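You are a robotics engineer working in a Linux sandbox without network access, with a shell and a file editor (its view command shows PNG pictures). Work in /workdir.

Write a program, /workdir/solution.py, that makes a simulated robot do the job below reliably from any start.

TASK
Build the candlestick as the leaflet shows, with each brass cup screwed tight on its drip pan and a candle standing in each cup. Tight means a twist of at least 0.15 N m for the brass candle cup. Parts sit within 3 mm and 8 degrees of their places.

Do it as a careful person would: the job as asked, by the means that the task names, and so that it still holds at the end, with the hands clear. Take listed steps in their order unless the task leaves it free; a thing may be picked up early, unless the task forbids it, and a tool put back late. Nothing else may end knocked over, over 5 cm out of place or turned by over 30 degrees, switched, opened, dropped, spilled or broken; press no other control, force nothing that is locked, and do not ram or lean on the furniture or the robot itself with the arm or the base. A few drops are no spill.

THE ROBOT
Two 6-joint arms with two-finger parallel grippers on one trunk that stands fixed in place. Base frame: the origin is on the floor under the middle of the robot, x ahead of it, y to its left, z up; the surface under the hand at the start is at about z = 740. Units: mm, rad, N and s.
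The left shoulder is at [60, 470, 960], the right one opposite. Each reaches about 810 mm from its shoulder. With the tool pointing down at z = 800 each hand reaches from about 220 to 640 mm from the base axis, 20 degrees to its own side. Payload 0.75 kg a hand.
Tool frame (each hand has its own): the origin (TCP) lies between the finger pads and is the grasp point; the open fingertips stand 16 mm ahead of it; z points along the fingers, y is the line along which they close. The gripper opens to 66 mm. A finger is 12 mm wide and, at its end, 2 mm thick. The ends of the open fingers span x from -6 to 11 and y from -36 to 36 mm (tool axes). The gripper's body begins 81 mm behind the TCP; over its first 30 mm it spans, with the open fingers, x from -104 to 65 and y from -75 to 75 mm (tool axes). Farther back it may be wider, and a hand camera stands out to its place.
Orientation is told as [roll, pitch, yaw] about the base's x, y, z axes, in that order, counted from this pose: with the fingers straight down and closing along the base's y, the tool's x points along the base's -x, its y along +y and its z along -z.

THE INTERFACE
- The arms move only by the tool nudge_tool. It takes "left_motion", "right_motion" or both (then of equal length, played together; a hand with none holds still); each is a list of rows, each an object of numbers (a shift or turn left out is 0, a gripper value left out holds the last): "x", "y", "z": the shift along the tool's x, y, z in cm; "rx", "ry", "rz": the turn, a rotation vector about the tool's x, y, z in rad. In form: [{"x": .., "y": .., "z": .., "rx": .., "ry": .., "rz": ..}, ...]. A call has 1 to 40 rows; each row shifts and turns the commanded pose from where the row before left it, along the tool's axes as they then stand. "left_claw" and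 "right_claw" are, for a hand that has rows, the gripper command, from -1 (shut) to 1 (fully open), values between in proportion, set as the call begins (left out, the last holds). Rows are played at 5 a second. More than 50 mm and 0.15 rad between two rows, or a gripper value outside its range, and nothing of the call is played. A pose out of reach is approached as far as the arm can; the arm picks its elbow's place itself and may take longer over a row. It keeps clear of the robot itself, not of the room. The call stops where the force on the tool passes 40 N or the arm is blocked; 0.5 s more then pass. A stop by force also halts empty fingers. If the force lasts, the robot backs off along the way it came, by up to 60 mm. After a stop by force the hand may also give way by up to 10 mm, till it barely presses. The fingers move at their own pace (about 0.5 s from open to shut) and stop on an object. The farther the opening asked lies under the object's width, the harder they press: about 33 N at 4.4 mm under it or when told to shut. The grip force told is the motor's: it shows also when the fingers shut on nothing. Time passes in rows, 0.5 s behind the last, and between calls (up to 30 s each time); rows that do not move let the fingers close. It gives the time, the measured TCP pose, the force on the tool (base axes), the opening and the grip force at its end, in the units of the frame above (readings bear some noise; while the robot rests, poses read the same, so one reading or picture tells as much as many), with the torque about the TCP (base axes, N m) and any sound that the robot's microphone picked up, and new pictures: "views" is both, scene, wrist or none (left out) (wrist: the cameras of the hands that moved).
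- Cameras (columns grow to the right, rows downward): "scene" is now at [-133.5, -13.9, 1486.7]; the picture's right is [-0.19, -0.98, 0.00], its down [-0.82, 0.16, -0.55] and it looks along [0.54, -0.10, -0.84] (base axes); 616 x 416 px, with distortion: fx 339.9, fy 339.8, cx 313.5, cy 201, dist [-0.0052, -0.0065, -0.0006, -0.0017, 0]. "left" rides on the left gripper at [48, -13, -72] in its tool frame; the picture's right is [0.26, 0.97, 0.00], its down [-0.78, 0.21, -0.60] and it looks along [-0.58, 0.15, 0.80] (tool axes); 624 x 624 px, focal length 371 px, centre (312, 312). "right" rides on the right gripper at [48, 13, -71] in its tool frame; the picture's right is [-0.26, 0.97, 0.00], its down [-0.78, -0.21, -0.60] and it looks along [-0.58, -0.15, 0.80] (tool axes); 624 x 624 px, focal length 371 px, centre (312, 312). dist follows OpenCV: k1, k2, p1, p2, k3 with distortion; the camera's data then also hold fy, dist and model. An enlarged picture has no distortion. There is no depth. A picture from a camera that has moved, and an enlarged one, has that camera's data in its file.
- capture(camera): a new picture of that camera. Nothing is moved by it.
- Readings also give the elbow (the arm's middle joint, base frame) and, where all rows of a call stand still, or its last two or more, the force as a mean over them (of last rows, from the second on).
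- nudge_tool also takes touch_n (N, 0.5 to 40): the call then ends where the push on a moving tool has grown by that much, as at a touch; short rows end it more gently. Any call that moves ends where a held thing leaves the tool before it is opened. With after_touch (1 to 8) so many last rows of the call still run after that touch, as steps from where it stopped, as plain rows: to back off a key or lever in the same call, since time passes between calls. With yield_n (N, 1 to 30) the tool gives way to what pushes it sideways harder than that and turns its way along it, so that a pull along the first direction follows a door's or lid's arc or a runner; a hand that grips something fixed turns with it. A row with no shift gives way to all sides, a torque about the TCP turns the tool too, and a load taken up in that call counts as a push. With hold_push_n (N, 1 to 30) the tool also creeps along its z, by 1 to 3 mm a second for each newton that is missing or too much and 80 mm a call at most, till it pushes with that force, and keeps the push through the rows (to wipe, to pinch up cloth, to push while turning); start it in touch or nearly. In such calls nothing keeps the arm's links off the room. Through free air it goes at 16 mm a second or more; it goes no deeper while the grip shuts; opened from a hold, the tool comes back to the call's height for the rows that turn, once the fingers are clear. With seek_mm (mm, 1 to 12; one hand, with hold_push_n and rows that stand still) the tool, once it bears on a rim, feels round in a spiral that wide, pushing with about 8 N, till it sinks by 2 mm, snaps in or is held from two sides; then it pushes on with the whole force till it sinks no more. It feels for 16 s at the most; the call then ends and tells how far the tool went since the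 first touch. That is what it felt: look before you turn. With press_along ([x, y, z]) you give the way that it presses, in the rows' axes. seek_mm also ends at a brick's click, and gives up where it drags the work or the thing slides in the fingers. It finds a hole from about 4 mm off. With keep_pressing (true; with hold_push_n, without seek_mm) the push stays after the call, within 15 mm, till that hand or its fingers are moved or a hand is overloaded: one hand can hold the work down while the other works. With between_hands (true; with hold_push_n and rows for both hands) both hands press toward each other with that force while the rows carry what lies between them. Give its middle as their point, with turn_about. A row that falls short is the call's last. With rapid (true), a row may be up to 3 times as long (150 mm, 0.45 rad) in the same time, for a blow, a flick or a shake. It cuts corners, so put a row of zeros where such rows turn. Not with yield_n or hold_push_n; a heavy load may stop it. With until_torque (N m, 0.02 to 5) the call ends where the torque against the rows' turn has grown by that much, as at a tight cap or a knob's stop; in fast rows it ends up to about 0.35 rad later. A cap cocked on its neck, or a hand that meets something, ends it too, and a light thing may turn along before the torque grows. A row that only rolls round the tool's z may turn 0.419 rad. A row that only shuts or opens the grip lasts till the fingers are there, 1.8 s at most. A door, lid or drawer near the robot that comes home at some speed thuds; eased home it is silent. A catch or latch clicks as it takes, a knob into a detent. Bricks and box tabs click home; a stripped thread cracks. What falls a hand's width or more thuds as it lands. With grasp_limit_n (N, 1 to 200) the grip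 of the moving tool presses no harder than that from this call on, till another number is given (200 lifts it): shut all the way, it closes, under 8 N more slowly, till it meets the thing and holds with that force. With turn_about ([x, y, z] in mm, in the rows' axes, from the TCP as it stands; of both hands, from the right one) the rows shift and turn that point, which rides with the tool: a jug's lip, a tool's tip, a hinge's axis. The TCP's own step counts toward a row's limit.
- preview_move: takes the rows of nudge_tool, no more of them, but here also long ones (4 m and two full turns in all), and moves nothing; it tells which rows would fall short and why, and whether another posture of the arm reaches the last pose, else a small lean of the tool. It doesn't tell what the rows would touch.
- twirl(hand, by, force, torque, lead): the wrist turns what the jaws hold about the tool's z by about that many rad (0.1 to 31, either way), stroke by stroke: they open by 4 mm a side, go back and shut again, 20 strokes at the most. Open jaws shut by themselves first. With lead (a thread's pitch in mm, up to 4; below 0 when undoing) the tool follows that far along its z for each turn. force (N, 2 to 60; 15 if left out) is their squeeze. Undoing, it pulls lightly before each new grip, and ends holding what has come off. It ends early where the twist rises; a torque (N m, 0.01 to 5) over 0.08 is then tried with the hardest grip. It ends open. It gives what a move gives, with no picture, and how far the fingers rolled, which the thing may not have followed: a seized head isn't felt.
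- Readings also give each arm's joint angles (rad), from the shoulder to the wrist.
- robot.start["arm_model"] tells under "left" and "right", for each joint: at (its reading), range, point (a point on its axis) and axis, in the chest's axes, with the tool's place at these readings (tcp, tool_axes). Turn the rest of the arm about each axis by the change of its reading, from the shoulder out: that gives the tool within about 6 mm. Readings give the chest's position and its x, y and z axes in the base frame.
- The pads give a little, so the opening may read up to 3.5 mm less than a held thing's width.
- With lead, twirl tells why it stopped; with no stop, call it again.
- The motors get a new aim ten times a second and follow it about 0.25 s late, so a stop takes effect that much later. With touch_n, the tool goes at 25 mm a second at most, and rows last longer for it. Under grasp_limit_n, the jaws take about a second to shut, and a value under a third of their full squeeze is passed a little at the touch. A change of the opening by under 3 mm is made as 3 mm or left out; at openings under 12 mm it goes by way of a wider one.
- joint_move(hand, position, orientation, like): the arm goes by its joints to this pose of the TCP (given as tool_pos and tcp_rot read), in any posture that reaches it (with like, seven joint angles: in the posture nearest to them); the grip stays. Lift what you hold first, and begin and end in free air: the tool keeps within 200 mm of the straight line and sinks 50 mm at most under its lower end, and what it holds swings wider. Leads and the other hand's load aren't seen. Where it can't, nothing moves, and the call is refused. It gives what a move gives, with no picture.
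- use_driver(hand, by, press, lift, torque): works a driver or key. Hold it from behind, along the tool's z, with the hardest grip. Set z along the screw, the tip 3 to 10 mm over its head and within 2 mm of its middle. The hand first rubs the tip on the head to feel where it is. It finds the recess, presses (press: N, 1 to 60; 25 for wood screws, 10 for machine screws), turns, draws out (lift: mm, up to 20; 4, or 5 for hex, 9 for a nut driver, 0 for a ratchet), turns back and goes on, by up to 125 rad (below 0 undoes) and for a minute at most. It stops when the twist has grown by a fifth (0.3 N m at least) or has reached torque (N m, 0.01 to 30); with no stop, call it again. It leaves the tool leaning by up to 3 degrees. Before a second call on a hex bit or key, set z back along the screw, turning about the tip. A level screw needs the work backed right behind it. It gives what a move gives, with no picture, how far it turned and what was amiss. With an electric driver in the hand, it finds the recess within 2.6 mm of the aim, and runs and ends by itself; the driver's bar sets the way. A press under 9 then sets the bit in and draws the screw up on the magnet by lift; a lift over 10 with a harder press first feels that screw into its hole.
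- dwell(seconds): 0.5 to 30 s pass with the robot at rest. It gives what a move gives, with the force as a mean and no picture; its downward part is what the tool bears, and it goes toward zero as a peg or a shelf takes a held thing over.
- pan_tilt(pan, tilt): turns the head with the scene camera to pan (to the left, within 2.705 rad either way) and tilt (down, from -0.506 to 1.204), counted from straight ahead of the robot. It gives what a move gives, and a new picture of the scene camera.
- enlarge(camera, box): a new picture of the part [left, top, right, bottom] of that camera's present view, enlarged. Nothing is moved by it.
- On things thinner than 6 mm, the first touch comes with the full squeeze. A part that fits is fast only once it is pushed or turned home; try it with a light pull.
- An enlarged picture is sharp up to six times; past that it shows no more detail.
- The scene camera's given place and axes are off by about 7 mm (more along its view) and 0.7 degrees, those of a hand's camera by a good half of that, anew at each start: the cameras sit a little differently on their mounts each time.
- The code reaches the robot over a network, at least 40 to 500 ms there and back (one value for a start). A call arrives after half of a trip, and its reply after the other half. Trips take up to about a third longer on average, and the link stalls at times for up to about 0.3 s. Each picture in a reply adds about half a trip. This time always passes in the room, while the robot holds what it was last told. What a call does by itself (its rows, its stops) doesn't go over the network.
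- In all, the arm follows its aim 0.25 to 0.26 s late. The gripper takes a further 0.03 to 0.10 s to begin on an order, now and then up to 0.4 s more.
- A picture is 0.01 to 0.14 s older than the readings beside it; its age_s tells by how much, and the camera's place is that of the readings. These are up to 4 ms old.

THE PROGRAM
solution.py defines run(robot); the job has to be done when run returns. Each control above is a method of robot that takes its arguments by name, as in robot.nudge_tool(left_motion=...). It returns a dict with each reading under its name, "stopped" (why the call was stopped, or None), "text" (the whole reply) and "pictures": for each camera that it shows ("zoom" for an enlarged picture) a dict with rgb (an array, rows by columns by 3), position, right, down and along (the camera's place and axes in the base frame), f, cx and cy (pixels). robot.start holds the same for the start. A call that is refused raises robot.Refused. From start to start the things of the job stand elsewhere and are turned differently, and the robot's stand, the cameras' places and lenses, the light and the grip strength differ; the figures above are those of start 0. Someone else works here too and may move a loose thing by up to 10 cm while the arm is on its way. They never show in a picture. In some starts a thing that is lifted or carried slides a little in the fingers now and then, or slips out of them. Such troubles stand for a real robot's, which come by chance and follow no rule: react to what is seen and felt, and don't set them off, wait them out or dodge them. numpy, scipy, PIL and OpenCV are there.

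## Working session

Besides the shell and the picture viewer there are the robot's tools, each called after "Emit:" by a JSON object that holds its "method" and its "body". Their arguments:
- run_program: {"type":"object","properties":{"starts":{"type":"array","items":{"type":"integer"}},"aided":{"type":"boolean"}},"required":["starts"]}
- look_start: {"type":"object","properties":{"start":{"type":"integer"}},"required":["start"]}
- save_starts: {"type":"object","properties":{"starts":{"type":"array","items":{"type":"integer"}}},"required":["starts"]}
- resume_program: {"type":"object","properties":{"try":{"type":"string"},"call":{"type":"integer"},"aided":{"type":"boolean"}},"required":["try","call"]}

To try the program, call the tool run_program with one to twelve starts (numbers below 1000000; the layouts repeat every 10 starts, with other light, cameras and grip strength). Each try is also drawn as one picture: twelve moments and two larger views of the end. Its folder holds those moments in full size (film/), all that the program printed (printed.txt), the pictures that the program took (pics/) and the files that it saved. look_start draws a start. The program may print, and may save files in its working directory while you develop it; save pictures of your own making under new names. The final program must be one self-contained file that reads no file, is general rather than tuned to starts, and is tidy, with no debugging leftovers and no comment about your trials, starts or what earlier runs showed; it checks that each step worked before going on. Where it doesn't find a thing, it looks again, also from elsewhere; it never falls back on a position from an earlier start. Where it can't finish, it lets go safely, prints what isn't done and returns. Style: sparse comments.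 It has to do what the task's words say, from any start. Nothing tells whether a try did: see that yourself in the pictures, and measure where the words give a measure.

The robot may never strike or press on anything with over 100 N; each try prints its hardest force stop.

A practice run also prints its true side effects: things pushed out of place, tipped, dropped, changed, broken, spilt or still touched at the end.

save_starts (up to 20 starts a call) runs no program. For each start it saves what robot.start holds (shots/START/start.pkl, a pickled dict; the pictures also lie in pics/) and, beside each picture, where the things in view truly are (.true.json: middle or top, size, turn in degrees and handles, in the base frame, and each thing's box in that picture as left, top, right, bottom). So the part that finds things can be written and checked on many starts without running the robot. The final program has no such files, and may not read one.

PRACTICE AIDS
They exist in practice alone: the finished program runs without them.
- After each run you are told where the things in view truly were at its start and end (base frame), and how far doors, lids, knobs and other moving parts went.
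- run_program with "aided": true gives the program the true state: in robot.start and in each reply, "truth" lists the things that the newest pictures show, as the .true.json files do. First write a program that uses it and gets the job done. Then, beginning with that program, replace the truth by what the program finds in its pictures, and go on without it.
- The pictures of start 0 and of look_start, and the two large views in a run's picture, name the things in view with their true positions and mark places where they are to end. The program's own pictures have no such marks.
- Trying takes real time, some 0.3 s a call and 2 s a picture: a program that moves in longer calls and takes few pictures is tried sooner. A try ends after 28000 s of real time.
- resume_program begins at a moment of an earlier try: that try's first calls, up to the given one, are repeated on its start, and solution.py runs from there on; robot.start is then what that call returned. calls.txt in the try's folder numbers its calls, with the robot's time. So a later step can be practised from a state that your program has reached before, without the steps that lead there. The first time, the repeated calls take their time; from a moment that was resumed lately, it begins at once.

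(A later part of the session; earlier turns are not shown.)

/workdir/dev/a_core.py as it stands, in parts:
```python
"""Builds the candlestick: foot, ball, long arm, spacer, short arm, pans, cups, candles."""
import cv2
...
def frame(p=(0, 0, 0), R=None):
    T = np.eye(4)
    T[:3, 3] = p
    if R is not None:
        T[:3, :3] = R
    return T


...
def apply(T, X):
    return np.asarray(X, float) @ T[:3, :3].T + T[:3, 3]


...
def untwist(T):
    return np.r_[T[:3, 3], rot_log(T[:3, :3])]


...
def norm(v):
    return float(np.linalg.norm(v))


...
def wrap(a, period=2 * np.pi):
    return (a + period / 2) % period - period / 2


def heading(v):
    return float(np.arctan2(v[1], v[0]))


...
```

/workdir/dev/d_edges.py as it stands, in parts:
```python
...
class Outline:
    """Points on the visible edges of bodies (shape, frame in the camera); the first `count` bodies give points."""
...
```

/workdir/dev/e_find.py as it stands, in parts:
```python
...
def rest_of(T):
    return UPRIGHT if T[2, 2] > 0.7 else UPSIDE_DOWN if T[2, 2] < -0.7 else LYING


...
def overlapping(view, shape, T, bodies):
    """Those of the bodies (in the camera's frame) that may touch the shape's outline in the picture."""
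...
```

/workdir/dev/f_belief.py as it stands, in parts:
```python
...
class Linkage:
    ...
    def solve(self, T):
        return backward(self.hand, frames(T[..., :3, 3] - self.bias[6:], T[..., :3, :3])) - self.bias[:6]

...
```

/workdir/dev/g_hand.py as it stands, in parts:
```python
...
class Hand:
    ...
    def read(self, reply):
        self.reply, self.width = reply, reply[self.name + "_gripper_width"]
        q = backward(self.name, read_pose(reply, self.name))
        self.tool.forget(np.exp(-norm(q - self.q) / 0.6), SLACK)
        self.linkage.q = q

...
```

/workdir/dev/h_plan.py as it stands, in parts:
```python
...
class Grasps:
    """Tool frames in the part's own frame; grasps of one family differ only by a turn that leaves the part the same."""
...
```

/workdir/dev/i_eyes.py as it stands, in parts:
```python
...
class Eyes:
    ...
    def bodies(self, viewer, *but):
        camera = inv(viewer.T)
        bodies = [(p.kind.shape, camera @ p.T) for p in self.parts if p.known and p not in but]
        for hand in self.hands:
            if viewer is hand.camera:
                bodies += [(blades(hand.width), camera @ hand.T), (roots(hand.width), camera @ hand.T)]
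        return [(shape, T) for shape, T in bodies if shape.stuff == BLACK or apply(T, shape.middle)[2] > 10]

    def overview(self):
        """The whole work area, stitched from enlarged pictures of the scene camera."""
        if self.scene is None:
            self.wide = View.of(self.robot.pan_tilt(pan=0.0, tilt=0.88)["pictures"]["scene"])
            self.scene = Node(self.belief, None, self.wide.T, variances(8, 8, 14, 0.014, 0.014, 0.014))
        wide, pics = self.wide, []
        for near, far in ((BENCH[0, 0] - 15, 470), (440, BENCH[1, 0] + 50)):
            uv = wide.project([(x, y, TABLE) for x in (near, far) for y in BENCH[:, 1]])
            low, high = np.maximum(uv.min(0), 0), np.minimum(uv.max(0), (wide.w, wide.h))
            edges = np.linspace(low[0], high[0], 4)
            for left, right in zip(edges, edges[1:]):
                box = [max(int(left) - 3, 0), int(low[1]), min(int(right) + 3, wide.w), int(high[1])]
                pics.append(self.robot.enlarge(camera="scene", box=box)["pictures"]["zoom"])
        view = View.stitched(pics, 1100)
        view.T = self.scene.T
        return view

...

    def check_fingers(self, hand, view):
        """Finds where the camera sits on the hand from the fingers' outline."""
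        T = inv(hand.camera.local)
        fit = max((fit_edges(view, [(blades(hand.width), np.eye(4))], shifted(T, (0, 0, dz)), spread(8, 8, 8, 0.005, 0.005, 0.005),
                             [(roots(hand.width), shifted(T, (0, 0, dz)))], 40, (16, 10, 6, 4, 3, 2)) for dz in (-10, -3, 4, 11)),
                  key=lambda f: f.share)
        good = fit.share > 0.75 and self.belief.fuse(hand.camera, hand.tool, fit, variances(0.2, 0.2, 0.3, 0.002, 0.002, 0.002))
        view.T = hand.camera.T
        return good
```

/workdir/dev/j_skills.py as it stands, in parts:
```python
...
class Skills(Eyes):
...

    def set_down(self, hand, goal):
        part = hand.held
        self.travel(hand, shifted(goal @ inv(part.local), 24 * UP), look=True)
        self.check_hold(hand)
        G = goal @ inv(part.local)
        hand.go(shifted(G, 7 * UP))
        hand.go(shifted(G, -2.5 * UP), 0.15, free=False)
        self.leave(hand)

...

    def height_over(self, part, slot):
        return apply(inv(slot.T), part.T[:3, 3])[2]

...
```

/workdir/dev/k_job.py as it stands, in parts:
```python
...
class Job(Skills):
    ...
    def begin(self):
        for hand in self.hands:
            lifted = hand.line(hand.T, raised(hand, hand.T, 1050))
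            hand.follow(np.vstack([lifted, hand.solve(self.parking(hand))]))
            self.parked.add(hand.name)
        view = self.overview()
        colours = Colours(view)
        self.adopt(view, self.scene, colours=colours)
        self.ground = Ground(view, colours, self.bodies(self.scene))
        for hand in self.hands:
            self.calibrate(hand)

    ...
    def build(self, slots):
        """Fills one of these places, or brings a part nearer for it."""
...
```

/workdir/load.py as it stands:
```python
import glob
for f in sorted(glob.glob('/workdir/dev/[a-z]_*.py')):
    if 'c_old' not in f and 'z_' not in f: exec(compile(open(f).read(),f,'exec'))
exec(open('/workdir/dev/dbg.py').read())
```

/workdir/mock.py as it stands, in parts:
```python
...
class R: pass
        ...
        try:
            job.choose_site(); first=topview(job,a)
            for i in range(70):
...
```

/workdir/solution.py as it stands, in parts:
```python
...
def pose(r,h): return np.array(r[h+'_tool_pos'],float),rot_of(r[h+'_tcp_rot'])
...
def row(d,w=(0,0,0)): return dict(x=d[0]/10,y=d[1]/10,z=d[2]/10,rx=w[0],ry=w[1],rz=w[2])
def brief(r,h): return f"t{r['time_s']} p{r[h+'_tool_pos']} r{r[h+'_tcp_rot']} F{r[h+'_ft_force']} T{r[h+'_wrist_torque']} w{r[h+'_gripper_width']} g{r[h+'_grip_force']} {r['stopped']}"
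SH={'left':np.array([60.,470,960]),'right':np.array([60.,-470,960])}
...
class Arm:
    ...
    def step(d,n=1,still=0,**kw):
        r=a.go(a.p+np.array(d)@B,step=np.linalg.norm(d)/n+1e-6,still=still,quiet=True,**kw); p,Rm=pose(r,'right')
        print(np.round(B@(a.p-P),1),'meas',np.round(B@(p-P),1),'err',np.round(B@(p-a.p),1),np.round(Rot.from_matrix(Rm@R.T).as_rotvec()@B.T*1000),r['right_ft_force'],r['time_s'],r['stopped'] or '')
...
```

View /workdir/m.png

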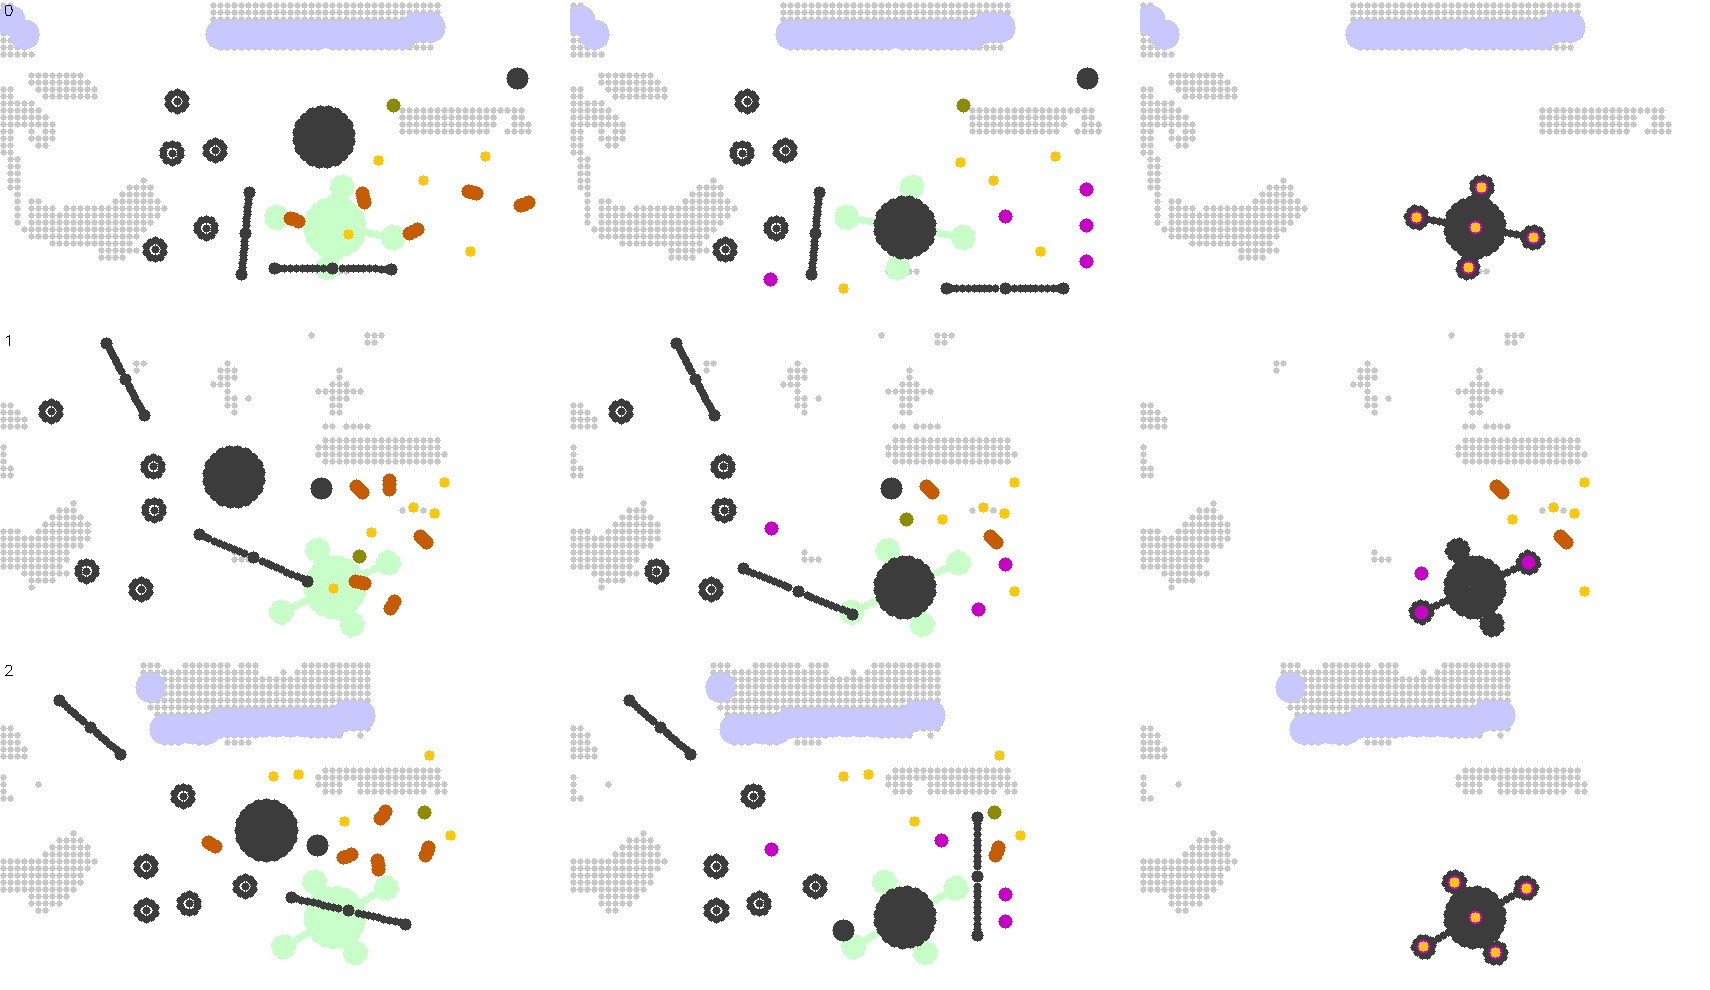

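```bash
cd /workdir && cat > devlib.py <<'E'
import pickle, io
G={}
def lookup(name): return G[name]
def kind(i): return G['KINDS'][i]
class P(pickle.Pickler):
    def reducer_override(s,o):
        if isinstance(o,type) and G.get(o.__name__) is o and o.__name__ not in('Rotation','CubicSpline','cKDTree'): return lookup,(o.__name__,)
        if type(o).__name__=='Kind': return kind,(G['KINDS'].index(o),)
        if type(o).__name__=='Proxy': return lookup,('ROBOT',)
        return NotImplemented
def save(o,f):
    with open(f,'wb') as h: P(h).dump(o)
def load(f): return pickle.load(open(f,'rb'))
E
cat > dev/z_dev.py <<'E'

# ================= DEV =================
import sys, os, time, pickle, traceback, builtins
sys.path.insert(0,'/workdir')
import devlib
devlib.G=globals()
np.set_printoptions(suppress=True,linewidth=200,precision=1)
LOG=open('log.txt','w',buffering=1)
def print(*a): builtins.print(f'[{ROBOT.n} {ROBOT.t:.0f}]',*a,file=LOG)
class Proxy:
    def __init__(s,r): s.r=r; s.start=r.start; s.Refused=r.Refused; s.n=RESUME[1] if RESUME else 0; s.t=r.start.get('time_s',0); s.truth=r.start.get('truth',[])
    def __getattr__(s,name):
        f=getattr(s.r,name)
        def call(**k):
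            r=f(**k); s.n+=1; s.t=r.get('time_s',s.t)
            if r.get('truth'): s.truth=r['truth']
            extra=[l for l in r['text'].split('\n') if not l.startswith(('left','right','chest','head','time_s'))]
            if extra and name not in('enlarge','capture','pan_tilt') and any('picture' not in l for l in extra): print('  TEXT',name,' | '.join(extra)[:420])
            return r
        return call
def truth_of(p):
    key={'foot':'candlestick foot','candle':'beeswax','cup':'cup','long arm':'long','short arm':'short'}.get(p.kind.name,p.kind.name)
    ts=[t for t in ROBOT.truth if key in t['name']]
    if not ts: return None
    t=min(ts,key=lambda t:norm(np.array(t['centre'])-p.middle))
    return t if norm(np.array(t['centre'])-p.middle)<45 else None
def overlay(job,hand,name):
    v=job.view; img=(255*(v.rgb/255.)**0.7).astype(np.uint8)
    for p,f in job.fits.items():
        line=Outline(v,[(p.kind.shape,f.T)]+overlapping(v,p.kind.shape,f.T,job.bodies(hand.camera,p)),1,5)
        for q in line.uv: cv2.circle(img,(int(q[0]*16),int(q[1]*16)),14,(0,255,0) if f.believed else (255,0,0),-1,cv2.LINE_AA,4)
    cv2.putText(img,name,(4,16),0,.6,(255,255,0),2); cv2.imwrite(f'o{name}.jpg',img[...,::-1])
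def wrap_method(cls,name,after=None,before=None):
    f=getattr(cls,name)
    def g(self,*a,**k):
        if before: before(self,*a,**k)
        r=f(self,*a,**k)
        if after: after(self,r,*a,**k)
        return r
    setattr(cls,name,g)
def before_look(job,hand,*sought):
    job.prior={p:inv(hand.T)@p.T for p in sought}
    pic=hand.reply.get('pictures',{}).get(hand.name)
    if KEEP and pic is not None:
        h,g=job.__dict__.pop('view',None),job.ground; job.ground=None; gr=job.__dict__.pop('grasps'); job.fits=None; w=job.wide; job.wide=None
        other=[(o,o.reply) for o in job.hands if o is not hand]
        for o,r in other: o.reply={k:v for k,v in r.items() if k!='pictures'}
        devlib.save((job,hand,sought),f'k{ROBOT.n}.pkl'); job.ground=g; job.grasps=gr; job.wide=w
def after_look(job,r,hand,*sought):
    out=[]
    for p,f in job.fits.items():
        s=f"{p.kind.name[:3]}{f.share:.2f}{'' if f.believed else '!'}"
        if p in sought:
            d=untwist(inv(job.prior[p])@inv(hand.T)@p.T); R=p.T[:3,:3]; s+=f"/{f.count} d{R@d[:3]} r{np.degrees(R@d[3:])}"
            t=truth_of(p)
            if t and TRUTH: s+=f" e{p.middle-t['centre']}"+(f"y{np.degrees(wrap(heading(p.T[:3,0])-np.radians(t['yaw']),2*np.pi/p.kind.symmetry)):.0f}" if p.kind.symmetry else '')+(f"t{t['tilt']}" if t['tilt'] not in(0,90) else '')
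        out.append(s)
    print('  look',hand.name[0],' '.join(out)); overlay(job,hand,str(ROBOT.n))
wrap_method(Eyes,'look',after_look,before_look)
def after_follow(h,r,path,pace=1,opening=None,look=False,free=True):
    if VERBOSE:
        d=untwist(inv(h.pose(np.array(path[-1])))@h.T); print('    mv',h.name[0],h.T[:3,3],'miss',h.T[:3,:3]@d[:3],'F',np.array(h.reply[h.name+'_ft_force']),'w',h.width,'' if free else 'contact')
wrap_method(Hand,'follow',after_follow)
wrap_method(Hand,'grip',lambda h,r,*a,**k:print('  grip',a[0],'->',r,h.reply[h.name+'_grip_force']))
wrap_method(Hand,'centre',lambda h,r,*a,**k:print('  centre',round(r,2)))
wrap_method(Skills,'pick',None,lambda j,h,p,g,gs:print('PICK',h.name,p.kind.name,'rest',rest_of(p.T),p.middle,'tilt',round(np.degrees(np.arccos(np.clip(-(p.T@g)[2,2],-1,1)))),'q',h.solve(p.T@g)))
wrap_method(Skills,'set_down',None,lambda j,h,g:print('DOWN',g[:3,3],'rest',rest_of(g)))
wrap_method(Skills,'fit_on',None,lambda j,h,s,sp:print('FIT',s.kind.name,s.T[:3,3]))
wrap_method(Skills,'height_over',lambda j,r,p,s:print('  height',round(r,1),'lateral',apply(inv(s.T),p.T[:3,3])[:2]))
wrap_method(Skills,'settle',lambda j,r,h,p,s,sp:print('  seated',(lambda e:(e[:3],np.degrees(e[3:])))(untwist(inv(s.local@frame(R=sp))@p.local))))
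wrap_method(Eyes,'check_fingers',lambda j,r,h,v:print('  fingers',r,inv(h.camera.local)[:3,3]))
wrap_method(Job,'choose_site',lambda j,r:print('SITE',j.site[:2,3],round(np.degrees(heading(j.site[:3,0])))))
wrap_method(Job,'calibrate',lambda j,r,h:print('  bias',1000*h.linkage.bias[:6],h.linkage.bias[6:],'flange',h.flange.local[:3,3]))
wrap_method(Eyes,'adopt',lambda j,r,*a,**k:print('  adopt: unknown',[p.kind.name for p in j.parts if not p.known]))
def checkpoint(job):
    job.view=job.fits=None
    for h in job.hands: h.reply={k:v for k,v in h.reply.items() if k!='pictures'}
    gr=job.__dict__.pop('grasps'); devlib.save(job,f'c{ROBOT.n}.pkl'); job.grasps=gr; print('STEP',f'cpu {time.process_time():.0f}')
wrap_method(Job,'step',None,checkpoint)
def run(robot):
    global ROBOT
    ROBOT=Proxy(robot)
    try:
        if RESUME:
            job=devlib.load(f'/workdir/runs/{RESUME[0]}/c{RESUME[1]}.pkl')
            job.grasps={(kind, rest): Grasps(kind, rest) for kind in KINDS for rest in (UPRIGHT, LYING) if rest == UPRIGHT or kind.side}
        else:
            job=Job(ROBOT); job.begin()
        main(job)
    except BaseException:
        print(traceback.format_exc()[-900:])
    builtins.print('calls',ROBOT.n,'cpu',round(time.process_time()))
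def main(job):
    for i in range(STEPS):
        if not job.step(): break
    else: checkpoint(job)
E
cat > build.py <<'E'
import glob,sys
opts=dict(RESUME=None,STEPS=99,VERBOSE=0,KEEP=1,TRUTH=1); extra=''
for a in sys.argv[1:]:
    if '=' in a: k,v=a.split('=',1); opts[k]=eval(v) if k!='RESUME' else (v.split(':')[0],int(v.split(':')[1]))
    elif a!='final': extra+=open(a).read()
s=''.join(open(f).read()+'\n' for f in sorted(glob.glob('/workdir/dev/[a-y]_*.py')) if 'c_old' not in f).rstrip('\n')+'\n'
if 'final' not in sys.argv: s+=''.join(f'{k}={v!r}\n' for k,v in opts.items())+open('/workdir/dev/z_dev.py').read()+extra
compile(s,'solution.py','exec'); open('/workdir/solution.py','w').write(s); print(len(s.split('\n')),'lines')
E
python3 build.py STEPS=5 VERBOSE=1
```

```text
1880 lines
```

Emit:
{"method": "run_program", "body": {"starts": [0], "aided": true}}

```text
start 0: the program ran to its end; ended at 202 s after 82 calls; force stops 0; side effects: none; picture: runs/011_start0/film.png
truly, at the start (base frame, mm): candlestick foot middle [556.0, -28.0, 819.0], turned -9.0 degrees; iron ball middle [675.0, -402.0, 760.0], turned 21.0 degrees; long candle arm middle [310.0, -45.0, 769.0], turned -90.0 degrees; brass spacer middle [622.0, -162.0, 757.0], turned -176.0 degrees; short candle arm middle [377.0, 124.0, 767.0], turned 175.0 degrees; drip pan middle [345.0, 299.0, 745.0], turned 69.0 degrees; beeswax candle middle [377.0, -75.0, 779.0], turned -37.0 degrees; drip pan middle [626.0, 253.0, 745.0], turned -19.0 degrees; beeswax candle middle [344.0, -313.0, 779.0], turned 104.0 degrees; drip pan middle [529.0, 264.0, 745.0], turned 25.0 degrees; beeswax candle middle [526.0, -342.0, 779.0], turned -162.0 degrees; drip pan middle [387.0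, 200.0, 745.0], turned 64.0 degrees; beeswax candle middle [481.0, -221.0, 779.0], turned -45.0 degrees; drip pan middle [534.0, 181.0, 745.0], turned -3.0 degrees; beeswax candle middle [517.0, -134.0, 779.0], turned -18.0 degrees; brass candle cup middle [404.0, 29.0, 753.0], turned -19.0 degrees
truly, at the end (base frame, mm): candlestick foot middle [556.0, -28.0, 819.0], turned -9.0 degrees; iron ball middle [675.0, -402.0, 760.0], turned 21.0 degrees; long candle arm middle [281.0, -268.0, 769.0], turned -90.0 degrees; brass spacer middle [622.0, -162.0, 757.0], turned -176.0 degrees; short candle arm middle [377.0, 124.0, 767.0], turned 175.0 degrees; drip pan middle [345.0, 299.0, 745.0], turned 69.0 degrees; beeswax candle middle [407.0, -269.0, 779.0], turned -128.0 degrees; drip pan middle [626.0, 253.0, 745.0], turned -19.0 degrees; beeswax candle middle [344.0, -313.0, 779.0], turned 104.0 degrees; drip pan middle [529.0, 264.0, 745.0], turned 25.0 degrees; beeswax candle middle [526.0, -342.0, 779.0], turned -162.0 degrees; drip pan middle [387.0, 200.0, 745.0], turned 64.0 degrees; beeswax candle middle [481.0, -221.0, 779.0], turned -45.0 degrees; drip pan middle [534.0, 181.0, 745.0], turned -3.0 degrees; beeswax candle middle [517.0, -134.0, 779.0], turned -18.0 degrees; brass candle cup middle [444.0, 57.0, 757.0], turned 119.0 degrees
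calls 82 cpu 20
```

```bash
cd /workdir; ls dev; wc -l dev/*.py; ls runs; cat runs/011_start0/log.txt | cut -c1-260
```

```text
a_core.py
b_arm.py
base0.py
c_old.py
c_shapes.py
d_edges.py
dbg.py
e_find.py
f_belief.py
g_hand.py
h_plan.py
i_eyes.py
j_skills.py
k_job.py
z_dev.py
   89 dev/a_core.py
   63 dev/b_arm.py
   52 dev/base0.py
   54 dev/c_old.py
  123 dev/c_shapes.py
  242 dev/d_edges.py
   13 dev/dbg.py
  180 dev/e_find.py
  133 dev/f_belief.py
  134 dev/g_hand.py
  161 dev/h_plan.py
  143 dev/i_eyes.py
  216 dev/j_skills.py
  284 dev/k_job.py
   96 dev/z_dev.py
 1983 total
002_start1
003_start0
004_start0
005_start0
006_start0
006_start1
006_start2
006_start3
006_start4
006_start5
006_start6
006_start7
006_start8
006_start9
007_start6
008_start4
009_start4
010_start0
011_start0
[1 4]     mv l [ 279.   502.1 1060.2] miss [-1.   2.1  0.1] F [5.9 0.  4.2] w 66.0 
[2 7]     mv r [ 280.1 -500.6 1063.7] miss [ 0.1 -0.6  3.7] F [7.4 0.2 3.5] w 66.0 
[9 8]   adopt: unknown []
[10 27]     mv l [402.6 132.5 993.8] miss [2.4 2.5 8.8] F [-8.3  7.6 -2. ] w 43.9 
[10 27]   fingers True [ 4.8 -8.2 81.9]
[10 27]   look l sho0.93 lon0.87 foo0.49! pan0.75 cup1.00 can1.00 pan0.93
[11 32]     mv l [416.7 270.1 991.6] miss [-3.7 -9.7  6.7] F [ 5.1 -5.2 -1. ] w 43.9 
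[11 32]   fingers True [ 4.8 -8.2 82. ]
[11 32]   look l pan0.81 pan0.90
[12 38]     mv l [399.4 197.4 985.4] miss [-0.5 -2.6  0.4] F [-6.5  3.1 -1.3] w 43.9 
[12 38]   fingers True [ 4.9 -8.2 82. ]
[12 38]   look l sho0.94 lon0.84 foo0.59! cup0.98 can1.00
[12 38]   bias [ 26.1  -1.   -6.2 -65.2  -5.  -10.7] [2.6 3.5 0.6] flange [ 3.9 -0.2  0.2]
[13 43]     mv l [ 282.6  502.1 1056.2] miss [ 2.5  2.1 -3.9] F [ 7.4 -0.4  2.6] w 43.9 
[14 46]     mv r [ 401.1 -129.1  989.1] miss [1.  0.9 4.1] F [-8.4 -9.6 -2.6] w 43.9 
[14 46]   fingers True [ 2.6 -7.5 94.8]
[14 46]   look r lon0.88 foo0.52! can0.96 can1.00 can0.98 cup0.98 cup1.00
[15 51]     mv r [ 415.7 -273.8  987.2] miss [-4.4  6.2  2.3] F [ 5.7  5.9 -0.7] w 43.9 
[15 51]   fingers True [ 2.6 -7.5 94.8]
[15 51]   look r can1.00 can0.00! can1.00 cup0.95 cup0.93
[16 58]     mv r [ 401.6 -201.9  986.2] miss [ 1.6 -1.9  1.2] F [-8.  -4.1 -1.5] w 43.9 
[16 58]   fingers True [ 2.6 -7.5 94.8]
[16 58]   look r lon0.91 foo0.65 can0.94 can1.00 cup0.90
[16 58]   bias [  1.6  -1.1  -3.6  16.3 -30.3 -27.7] [ 1.5 -1.2  1.3] flange [ 3.5  0.3 -0.4]
[16 58] STEP cpu 15
[16 58] SITE [330. -50.] -84
[16 58] PICK right long arm rest 0 [317.4 -42.6 768.4] tilt 10 q [ 1.1 -0.5  1.  -0.1  1.3 -0.4]
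[17 62]     mv r [319.1 -43.1 829.1] miss [ 1.8 -2.   0.2] F [ -6.2 -12.2   1.6] w 43.9 
[17 62]   look r lon0.96/173 d[-0.2 -1.2  0.2] r[-0.1 -0.1 -0. ] e[ 8.1  2.1 -0.5]y0 can0.96 sho0.96 cup0.78 cup0.00! pan0.90 pan0.00!
[18 64]     mv r [318.2 -42.4 794. ] miss [ 0.2 -1.   0.1] F [1.8 3.  3.6] w 43.9 
[19 66]     mv r [318.4 -43.2 785.2] miss [ 0.3 -1.9 -1.7] F [ -6.5 -11.1   1. ] w 43.9 
[20 67]     mv r [318.3 -41.4 784.8] miss [ 0.2 -0.1 -0.1] F [-4.9 -7.3  1.8] w 43.9 
[20 67]   centre 0.18
[21 68]   grip 0 -> 24.8 33.5
[22 70]     mv r [316.3 -42.7 808.9] miss [-2.1 -1.6 -5.8] F [-0.3 -0.5 -8.1] w 24.8 
[22 70] DOWN [ 289.  -268.   769.6] rest 0
[23 74]     mv r [ 291.7 -264.2  810.5] miss [2.7 2.1 1.8] F [0.8 1.3 0.7] w 24.8 
[23 74]   look r lon0.97/210 d[-0.  -0.1  0.4] r[-0.  -0.1 -0. ] e[8.1 1.4 0.4]y1t1 can0.99 cup0.00! can0.00! cup0.00! can0.00! cup0.62!
[24 75]     mv r [ 290.6 -263.6  791.8] miss [1.5 2.5 0.6] F [0.9 1.5 2.3] w 24.8 
[25 77]     mv r [ 289.5 -264.6  785.3] miss [0.4 1.5 3.5] F [-0.4  2.2 17.1] w 24.8 contact
[26 80]   grip 39.8 -> 39.8 0.1
[27 82]     mv r [ 289.7 -263.4  826.9] miss [ 0.3  0.9 -2. ] F [-1.5 -0.9 -6.1] w 39.8 
[27 82]   look r lon0.92/173 d[-0.1  0.8  0.4] r[ 0.  -0.1  0. ] e[ 8.5  1.7 -0.5]y0 can0.97 cup0.00! can0.93 can0.00! cup0.00! foo0.00! sho0.00!
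[27 82] STEP cpu 17
[27 82] PICK right candle rest 0 [385.  -72.6 779.4] tilt 0 q [ 0.9 -0.6  1.1 -0.   1.1 -1.7]
[28 86]     mv r [386.2 -71.9 855.4] miss [ 1.3  0.7 -2.7] F [ -7.7 -10.4  -0.2] w 36.8 
[28 86]   look r can0.98/53 d[-0.4  0.1  0.2] r[-0.  -0.1 -0. ] e[8.  2.4 0.4] cup1.00 sho1.00 cup0.92 pan0.00!
[29 88]     mv r [387.2 -69.7 812.5] miss [2.2 2.9 5.6] F [1.3 1.2 2.7] w 36.8 
[30 89]     mv r [385.3 -71.9 801.5] miss [0.3 0.7 1.5] F [1.9 1.8 3.7] w 36.8 
[31 90]     mv r [383.5 -74.4 798.7] miss [-1.5 -1.8 -2.8] F [2.3 2.  2.1] w 36.8 
[32 92]     mv r [384.4 -72.6 797.8] miss [-0.6  0.  -1. ] F [-4.1 -5.1  2.5] w 36.8 
[32 92]   centre 0.57
[33 93]   grip 0 -> 19.3 32.8
[34 95]     mv r [383.  -72.9 828.6] miss [-1.4 -0.9  0.9] F [-0.5 -2.2 -5.1] w 19.3 
[34 95] DOWN [ 415. -268.  740.] rest 0
[35 100]     mv r [ 414.5 -267.5  822.2] miss [-0.9 -0.2  0.5] F [1.8 1.9 2.7] w 19.3 
[35 100]   look r can0.96/45 d[-0.1 -0.2  0.3] r[-0.3  0.3 -0.1] e[ 8.4  2.  -0.4]t1 lon0.00! can1.00 cup0.95 can0.91 cup0.87 can1.00 cup0.00!
[36 102]     mv r [ 415.  -267.9  804.1] miss [-0.2 -0.5 -0.4] F [-0.2 -0.2  2.5] w 19.3 
[37 103]     mv r [ 416.1 -267.   797.7] miss [0.9 0.4 2.8] F [-1.4 -1.7 10.4] w 19.3 contact
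[38 106]   grip 34.3 -> 34.4 0.2
[39 108]     mv r [ 413.1 -265.6  858.3] miss [-3.2  1.3  0.2] F [-0.7 -0.6 -5.9] w 34.4 
[39 108]   look r can1.00/56 d[-0.2  0.4  0.3] r[ 0. -0.  0.] e[8.8 1.5 0.5] lon0.65! can0.00! can1.00 cup0.98 can0.87 cup0.96 can0.99
[39 108] STEP cpu 17
[39 108] PICK right cup rest 1 [ 390.9 -199.4  753.3] tilt 0 q [ 0.7 -0.8  1.6 -0.   0.8  1.8]
[40 114]     mv r [ 393.  -207.2  803.1] miss [-1.4 -1.8  0.9] F [2.1 1.3 3.3] w 43.4 
[40 114]   look r cup1.00/67 d[-0.5 -0.2  0.3] r[ 0.  -0.2 -0.1] lon0.87 can0.91 can0.00! can0.00! cup1.00 can0.97 cup0.81
[41 116]     mv r [ 394.6 -205.2  765.8] miss [ 0.8  0.4 -1.1] F [1.3 1.  3.4] w 43.4 
[42 117]     mv r [ 394.6 -204.9  760.2] miss [0.8 0.7 0.3] F [1.6 2.1 3.6] w 43.4 
[43 118]     mv r [ 392.9 -205.3  759.7] miss [-1.   0.3 -0.4] F [-0.4 -0.5  3.4] w 43.4 
[44 119]     mv r [ 393.  -205.7  759.5] miss [-0.8 -0.  -0.2] F [-0.2  0.2  3.2] w 43.4 
[45 121]     mv r [ 393.  -205.8  759.3] miss [-0.9 -0.1 -0.2] F [-1.1  0.1  3.6] w 43.4 
[46 122]     mv r [ 393.8 -206.   759. ] miss [-0.1 -0.4 -0.3] F [-3.  -1.2  2.5] w 43.4 
[46 122]   centre 0.37
[47 124]   grip 0 -> 24.3 32.6
[48 125]     mv r [ 394.6 -205.9  788.3] miss [ 0.1 -0.3 -0.5] F [ 0.2 -1.2 -6.9] w 24.3 
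[48 125] DOWN [ 366.8 -190.2  753.3] rest 1
[49 131]     mv r [ 385.2 -173.4  783.1] miss [ 1.2 -0.5  0.3] F [2.  2.2 1.5] w 24.3 
[49 131]   look r cup1.00/51 d[-0.6 -0.3  0.9] r[ 2.7 -2.9 -0.6] can0.00! cup0.86 can0.00! foo0.97 cup0.00! spa0.00!
[50 132]     mv r [ 383.6 -174.   761.7] miss [-1.  -1.7 -1.3] F [-8.5 -7.6  1.9] w 24.3 
[51 134]     mv r [ 387.4 -169.9  756.9] miss [2.8 2.5 3.4] F [-8.3 -8.   6.8] w 24.3 contact
[52 136]   grip 39.3 -> 39.3 0.0
[53 138]     mv r [ 388.  -168.9  800.8] miss [0.7 0.7 1.5] F [-0.2  0.2 -5.6] w 39.3 
[53 138]   look r cup0.97/70 d[-0.6  1.6 -0. ] r[ 0.  -0.   0.2] can0.87 can0.00! cup0.88 can0.97 foo0.89 cup0.00! spa0.00!
[53 138] STEP cpu 18
[53 138] PICK right cup rest 1 [ 381.5 -174.6  753.3] tilt 40 q [ 0.8 -0.2  0.6 -0.   1.9 -0. ]
[54 142]     mv r [ 388.9 -167.5  798.5] miss [-0.3 -1.  -1.9] F [-12.2 -11.1   3.6] w 43.4 
[54 142]   look r cup0.86/63 d[-0.3 -0.4  0. ] r[ 0. -0. -0.] lon0.84 can0.00! can0.98 cup0.84 can0.95
[55 143]     mv r [ 391.8 -165.2  765.6] miss [2.7 1.6 0.3] F [2.9 3.1 0.8] w 43.4 
[56 145]     mv r [ 390.4 -166.9  759.7] miss [ 1.2 -0.1  1.4] F [-1.8 -1.5  2.7] w 43.4 
[57 146]     mv r [ 389.8 -167.7  758.3] miss [ 0.6 -0.9 -2.1] F [3.6 2.7 1.4] w 43.4 
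[58 147]     mv r [ 388.3 -167.9  757.1] miss [-0.9 -1.1 -1. ] F [-12.7 -13.8   4.5] w 43.4 
[59 148]     mv r [ 387.9 -167.1  756.8] miss [-1.2 -0.3  0.9] F [-0.5 -2.   5.8] w 43.4 
[60 150]     mv r [ 387.9 -167.1  756.8] miss [-1.2 -0.3  1. ] F [3.4 4.7 8. ] w 43.4 
[61 151]     mv r [ 388.  -167.   756.8] miss [-1.1 -0.2  1. ] F [-8.4 -6.1  8.8] w 43.4 
[61 151]   centre 1.19
[62 153]   grip 0 -> 26.2 33.4
[63 154]     mv r [ 391.5 -165.5  789.1] miss [2.4 1.2 2.5] F [13.6 12.6 -6.5] w 26.2 
[63 154] DOWN [ 361. -412.  740.] rest 0
[64 161]     mv r [ 358.9 -413.2  791.3] miss [-2.1  2.1 -0.8] F [-3.6  1.4  3.3] w 26.2 
[64 161]   look r cup0.90/47 d[ 0.2 -0.5  0.7] r[ 0.6 -0.4  0.2] lon0.66 cup1.00 can0.88 can1.00! cup0.86 can0.80! can1.00!
[65 163]     mv r [ 360.8 -411.9  774.1] miss [-0.2  2.6 -0.4] F [-5.   1.2  5.1] w 26.2 
[66 164]     mv r [ 361.1 -412.1  767.5] miss [0.  2.4 2.6] F [-8.7  1.7 14.7] w 26.2 contact
[67 167]   grip 41.2 -> 41.2 0.0
[68 169]     mv r [ 361.8 -412.9  813.2] miss [ 0.6 -0.9  1.1] F [ 6.6 -1.4 -5.8] w 41.2 
[68 169]   look r cup0.84/96 d[-0.1  0.8  0.4] r[-0.1 -0.1 -0. ] lon0.79 cup0.97 can0.94 can0.89 can0.76 cup0.89 can1.00
[68 169] STEP cpu 19
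[68 169] PICK right cup rest 1 [411.5  29.6 753.3] tilt 46 q [ 0.9 -0.5  1.4  1.6  0.3 -1.8]
[69 174]     mv r [412.6  18.1 801.6] miss [ 4.7 -0.6  1.4] F [ 0.5 -0.4  3.6] w 44.2 
[69 174]   look r cup0.88/137 d[-0.1 -0.5 -0.4] r[-0.1 -0.1  0.1] e[7.5 0.5 0.4] foo0.93 sho0.89 pan0.69! pan0.84 pan0.97 pan0.90
[70 176]     mv r [410.2  20.8 794.2] miss [2.3 2.2 2.8] F [2.2 1.4 2.1] w 44.2 
[71 178]     mv r [406.8  17.2 762.6] miss [-1.1 -1.4 -2.2] F [-1.5 -1.1  3.5] w 44.2 
[72 180]     mv r [405.9  15.7 755.8] miss [-2.  -2.9 -2.1] F [-6.3 -7.5  7.2] w 44.2 
[73 181]     mv r [407.7  15.6 755.6] miss [ 1.2 -1.  -0.2] F [-5.6 -7.8  9.6] w 43.9 
[74 182]     mv r [408.7  16.4 755.4] miss [ 1.9 -0.8 -0.6] F [-3.4 -6.4  6.5] w 44.2 
[75 183]     mv r [407.3  18.9 756.4] miss [-0.1  0.7  0.3] F [-1.7 -3.2  4.4] w 44.2 
[75 183]   centre 0.54
[76 185]   grip 0 -> 26.6 33.3
[77 187]     mv r [404.   17.8 781.1] miss [-3.  -1.5 -4.9] F [ 4.6  5.9 -8.2] w 26.6 
[77 187] DOWN [451.  56. 740.] rest 0
[78 194]     mv r [446.6  51.6 785.4] miss [-2.3 -3.1 -6.9] F [-4.7 -7.9  4.4] w 26.6 
[78 194]   look r cup0.85/88 d[0.1 0.1 0.6] r[-0.1  0.3 -0.1] e[7.7 1.  1.1]t2 sho0.98 pan0.68 pan0.62 pan1.00!
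[79 196]     mv r [447.8  55.1 774.5] miss [-0.7  0.7 -0.3] F [-2.6 -6.8  3.7] w 26.6 
[80 198]     mv r [448.2  55.4 769.2] miss [-0.3  0.9  3.9] F [ -6.2 -10.4   7.2] w 26.6 contact
[81 200]   grip 41.6 -> 41.5 0.0
[82 202]     mv r [448.   53.5 808.9] miss [-1.4 -2.4 -3. ] F [ 6.6 10.6 -5.7] w 41.5 
[82 202]   look r cup0.85/113 d[ 0.2  1.  -0.1] r[-0.  -0.  -0.2] e[6.9 1.9 0.2] foo0.70 sho1.00 pan0.78 pan0.90 pan0.86
[82 202] STEP cpu 20
```

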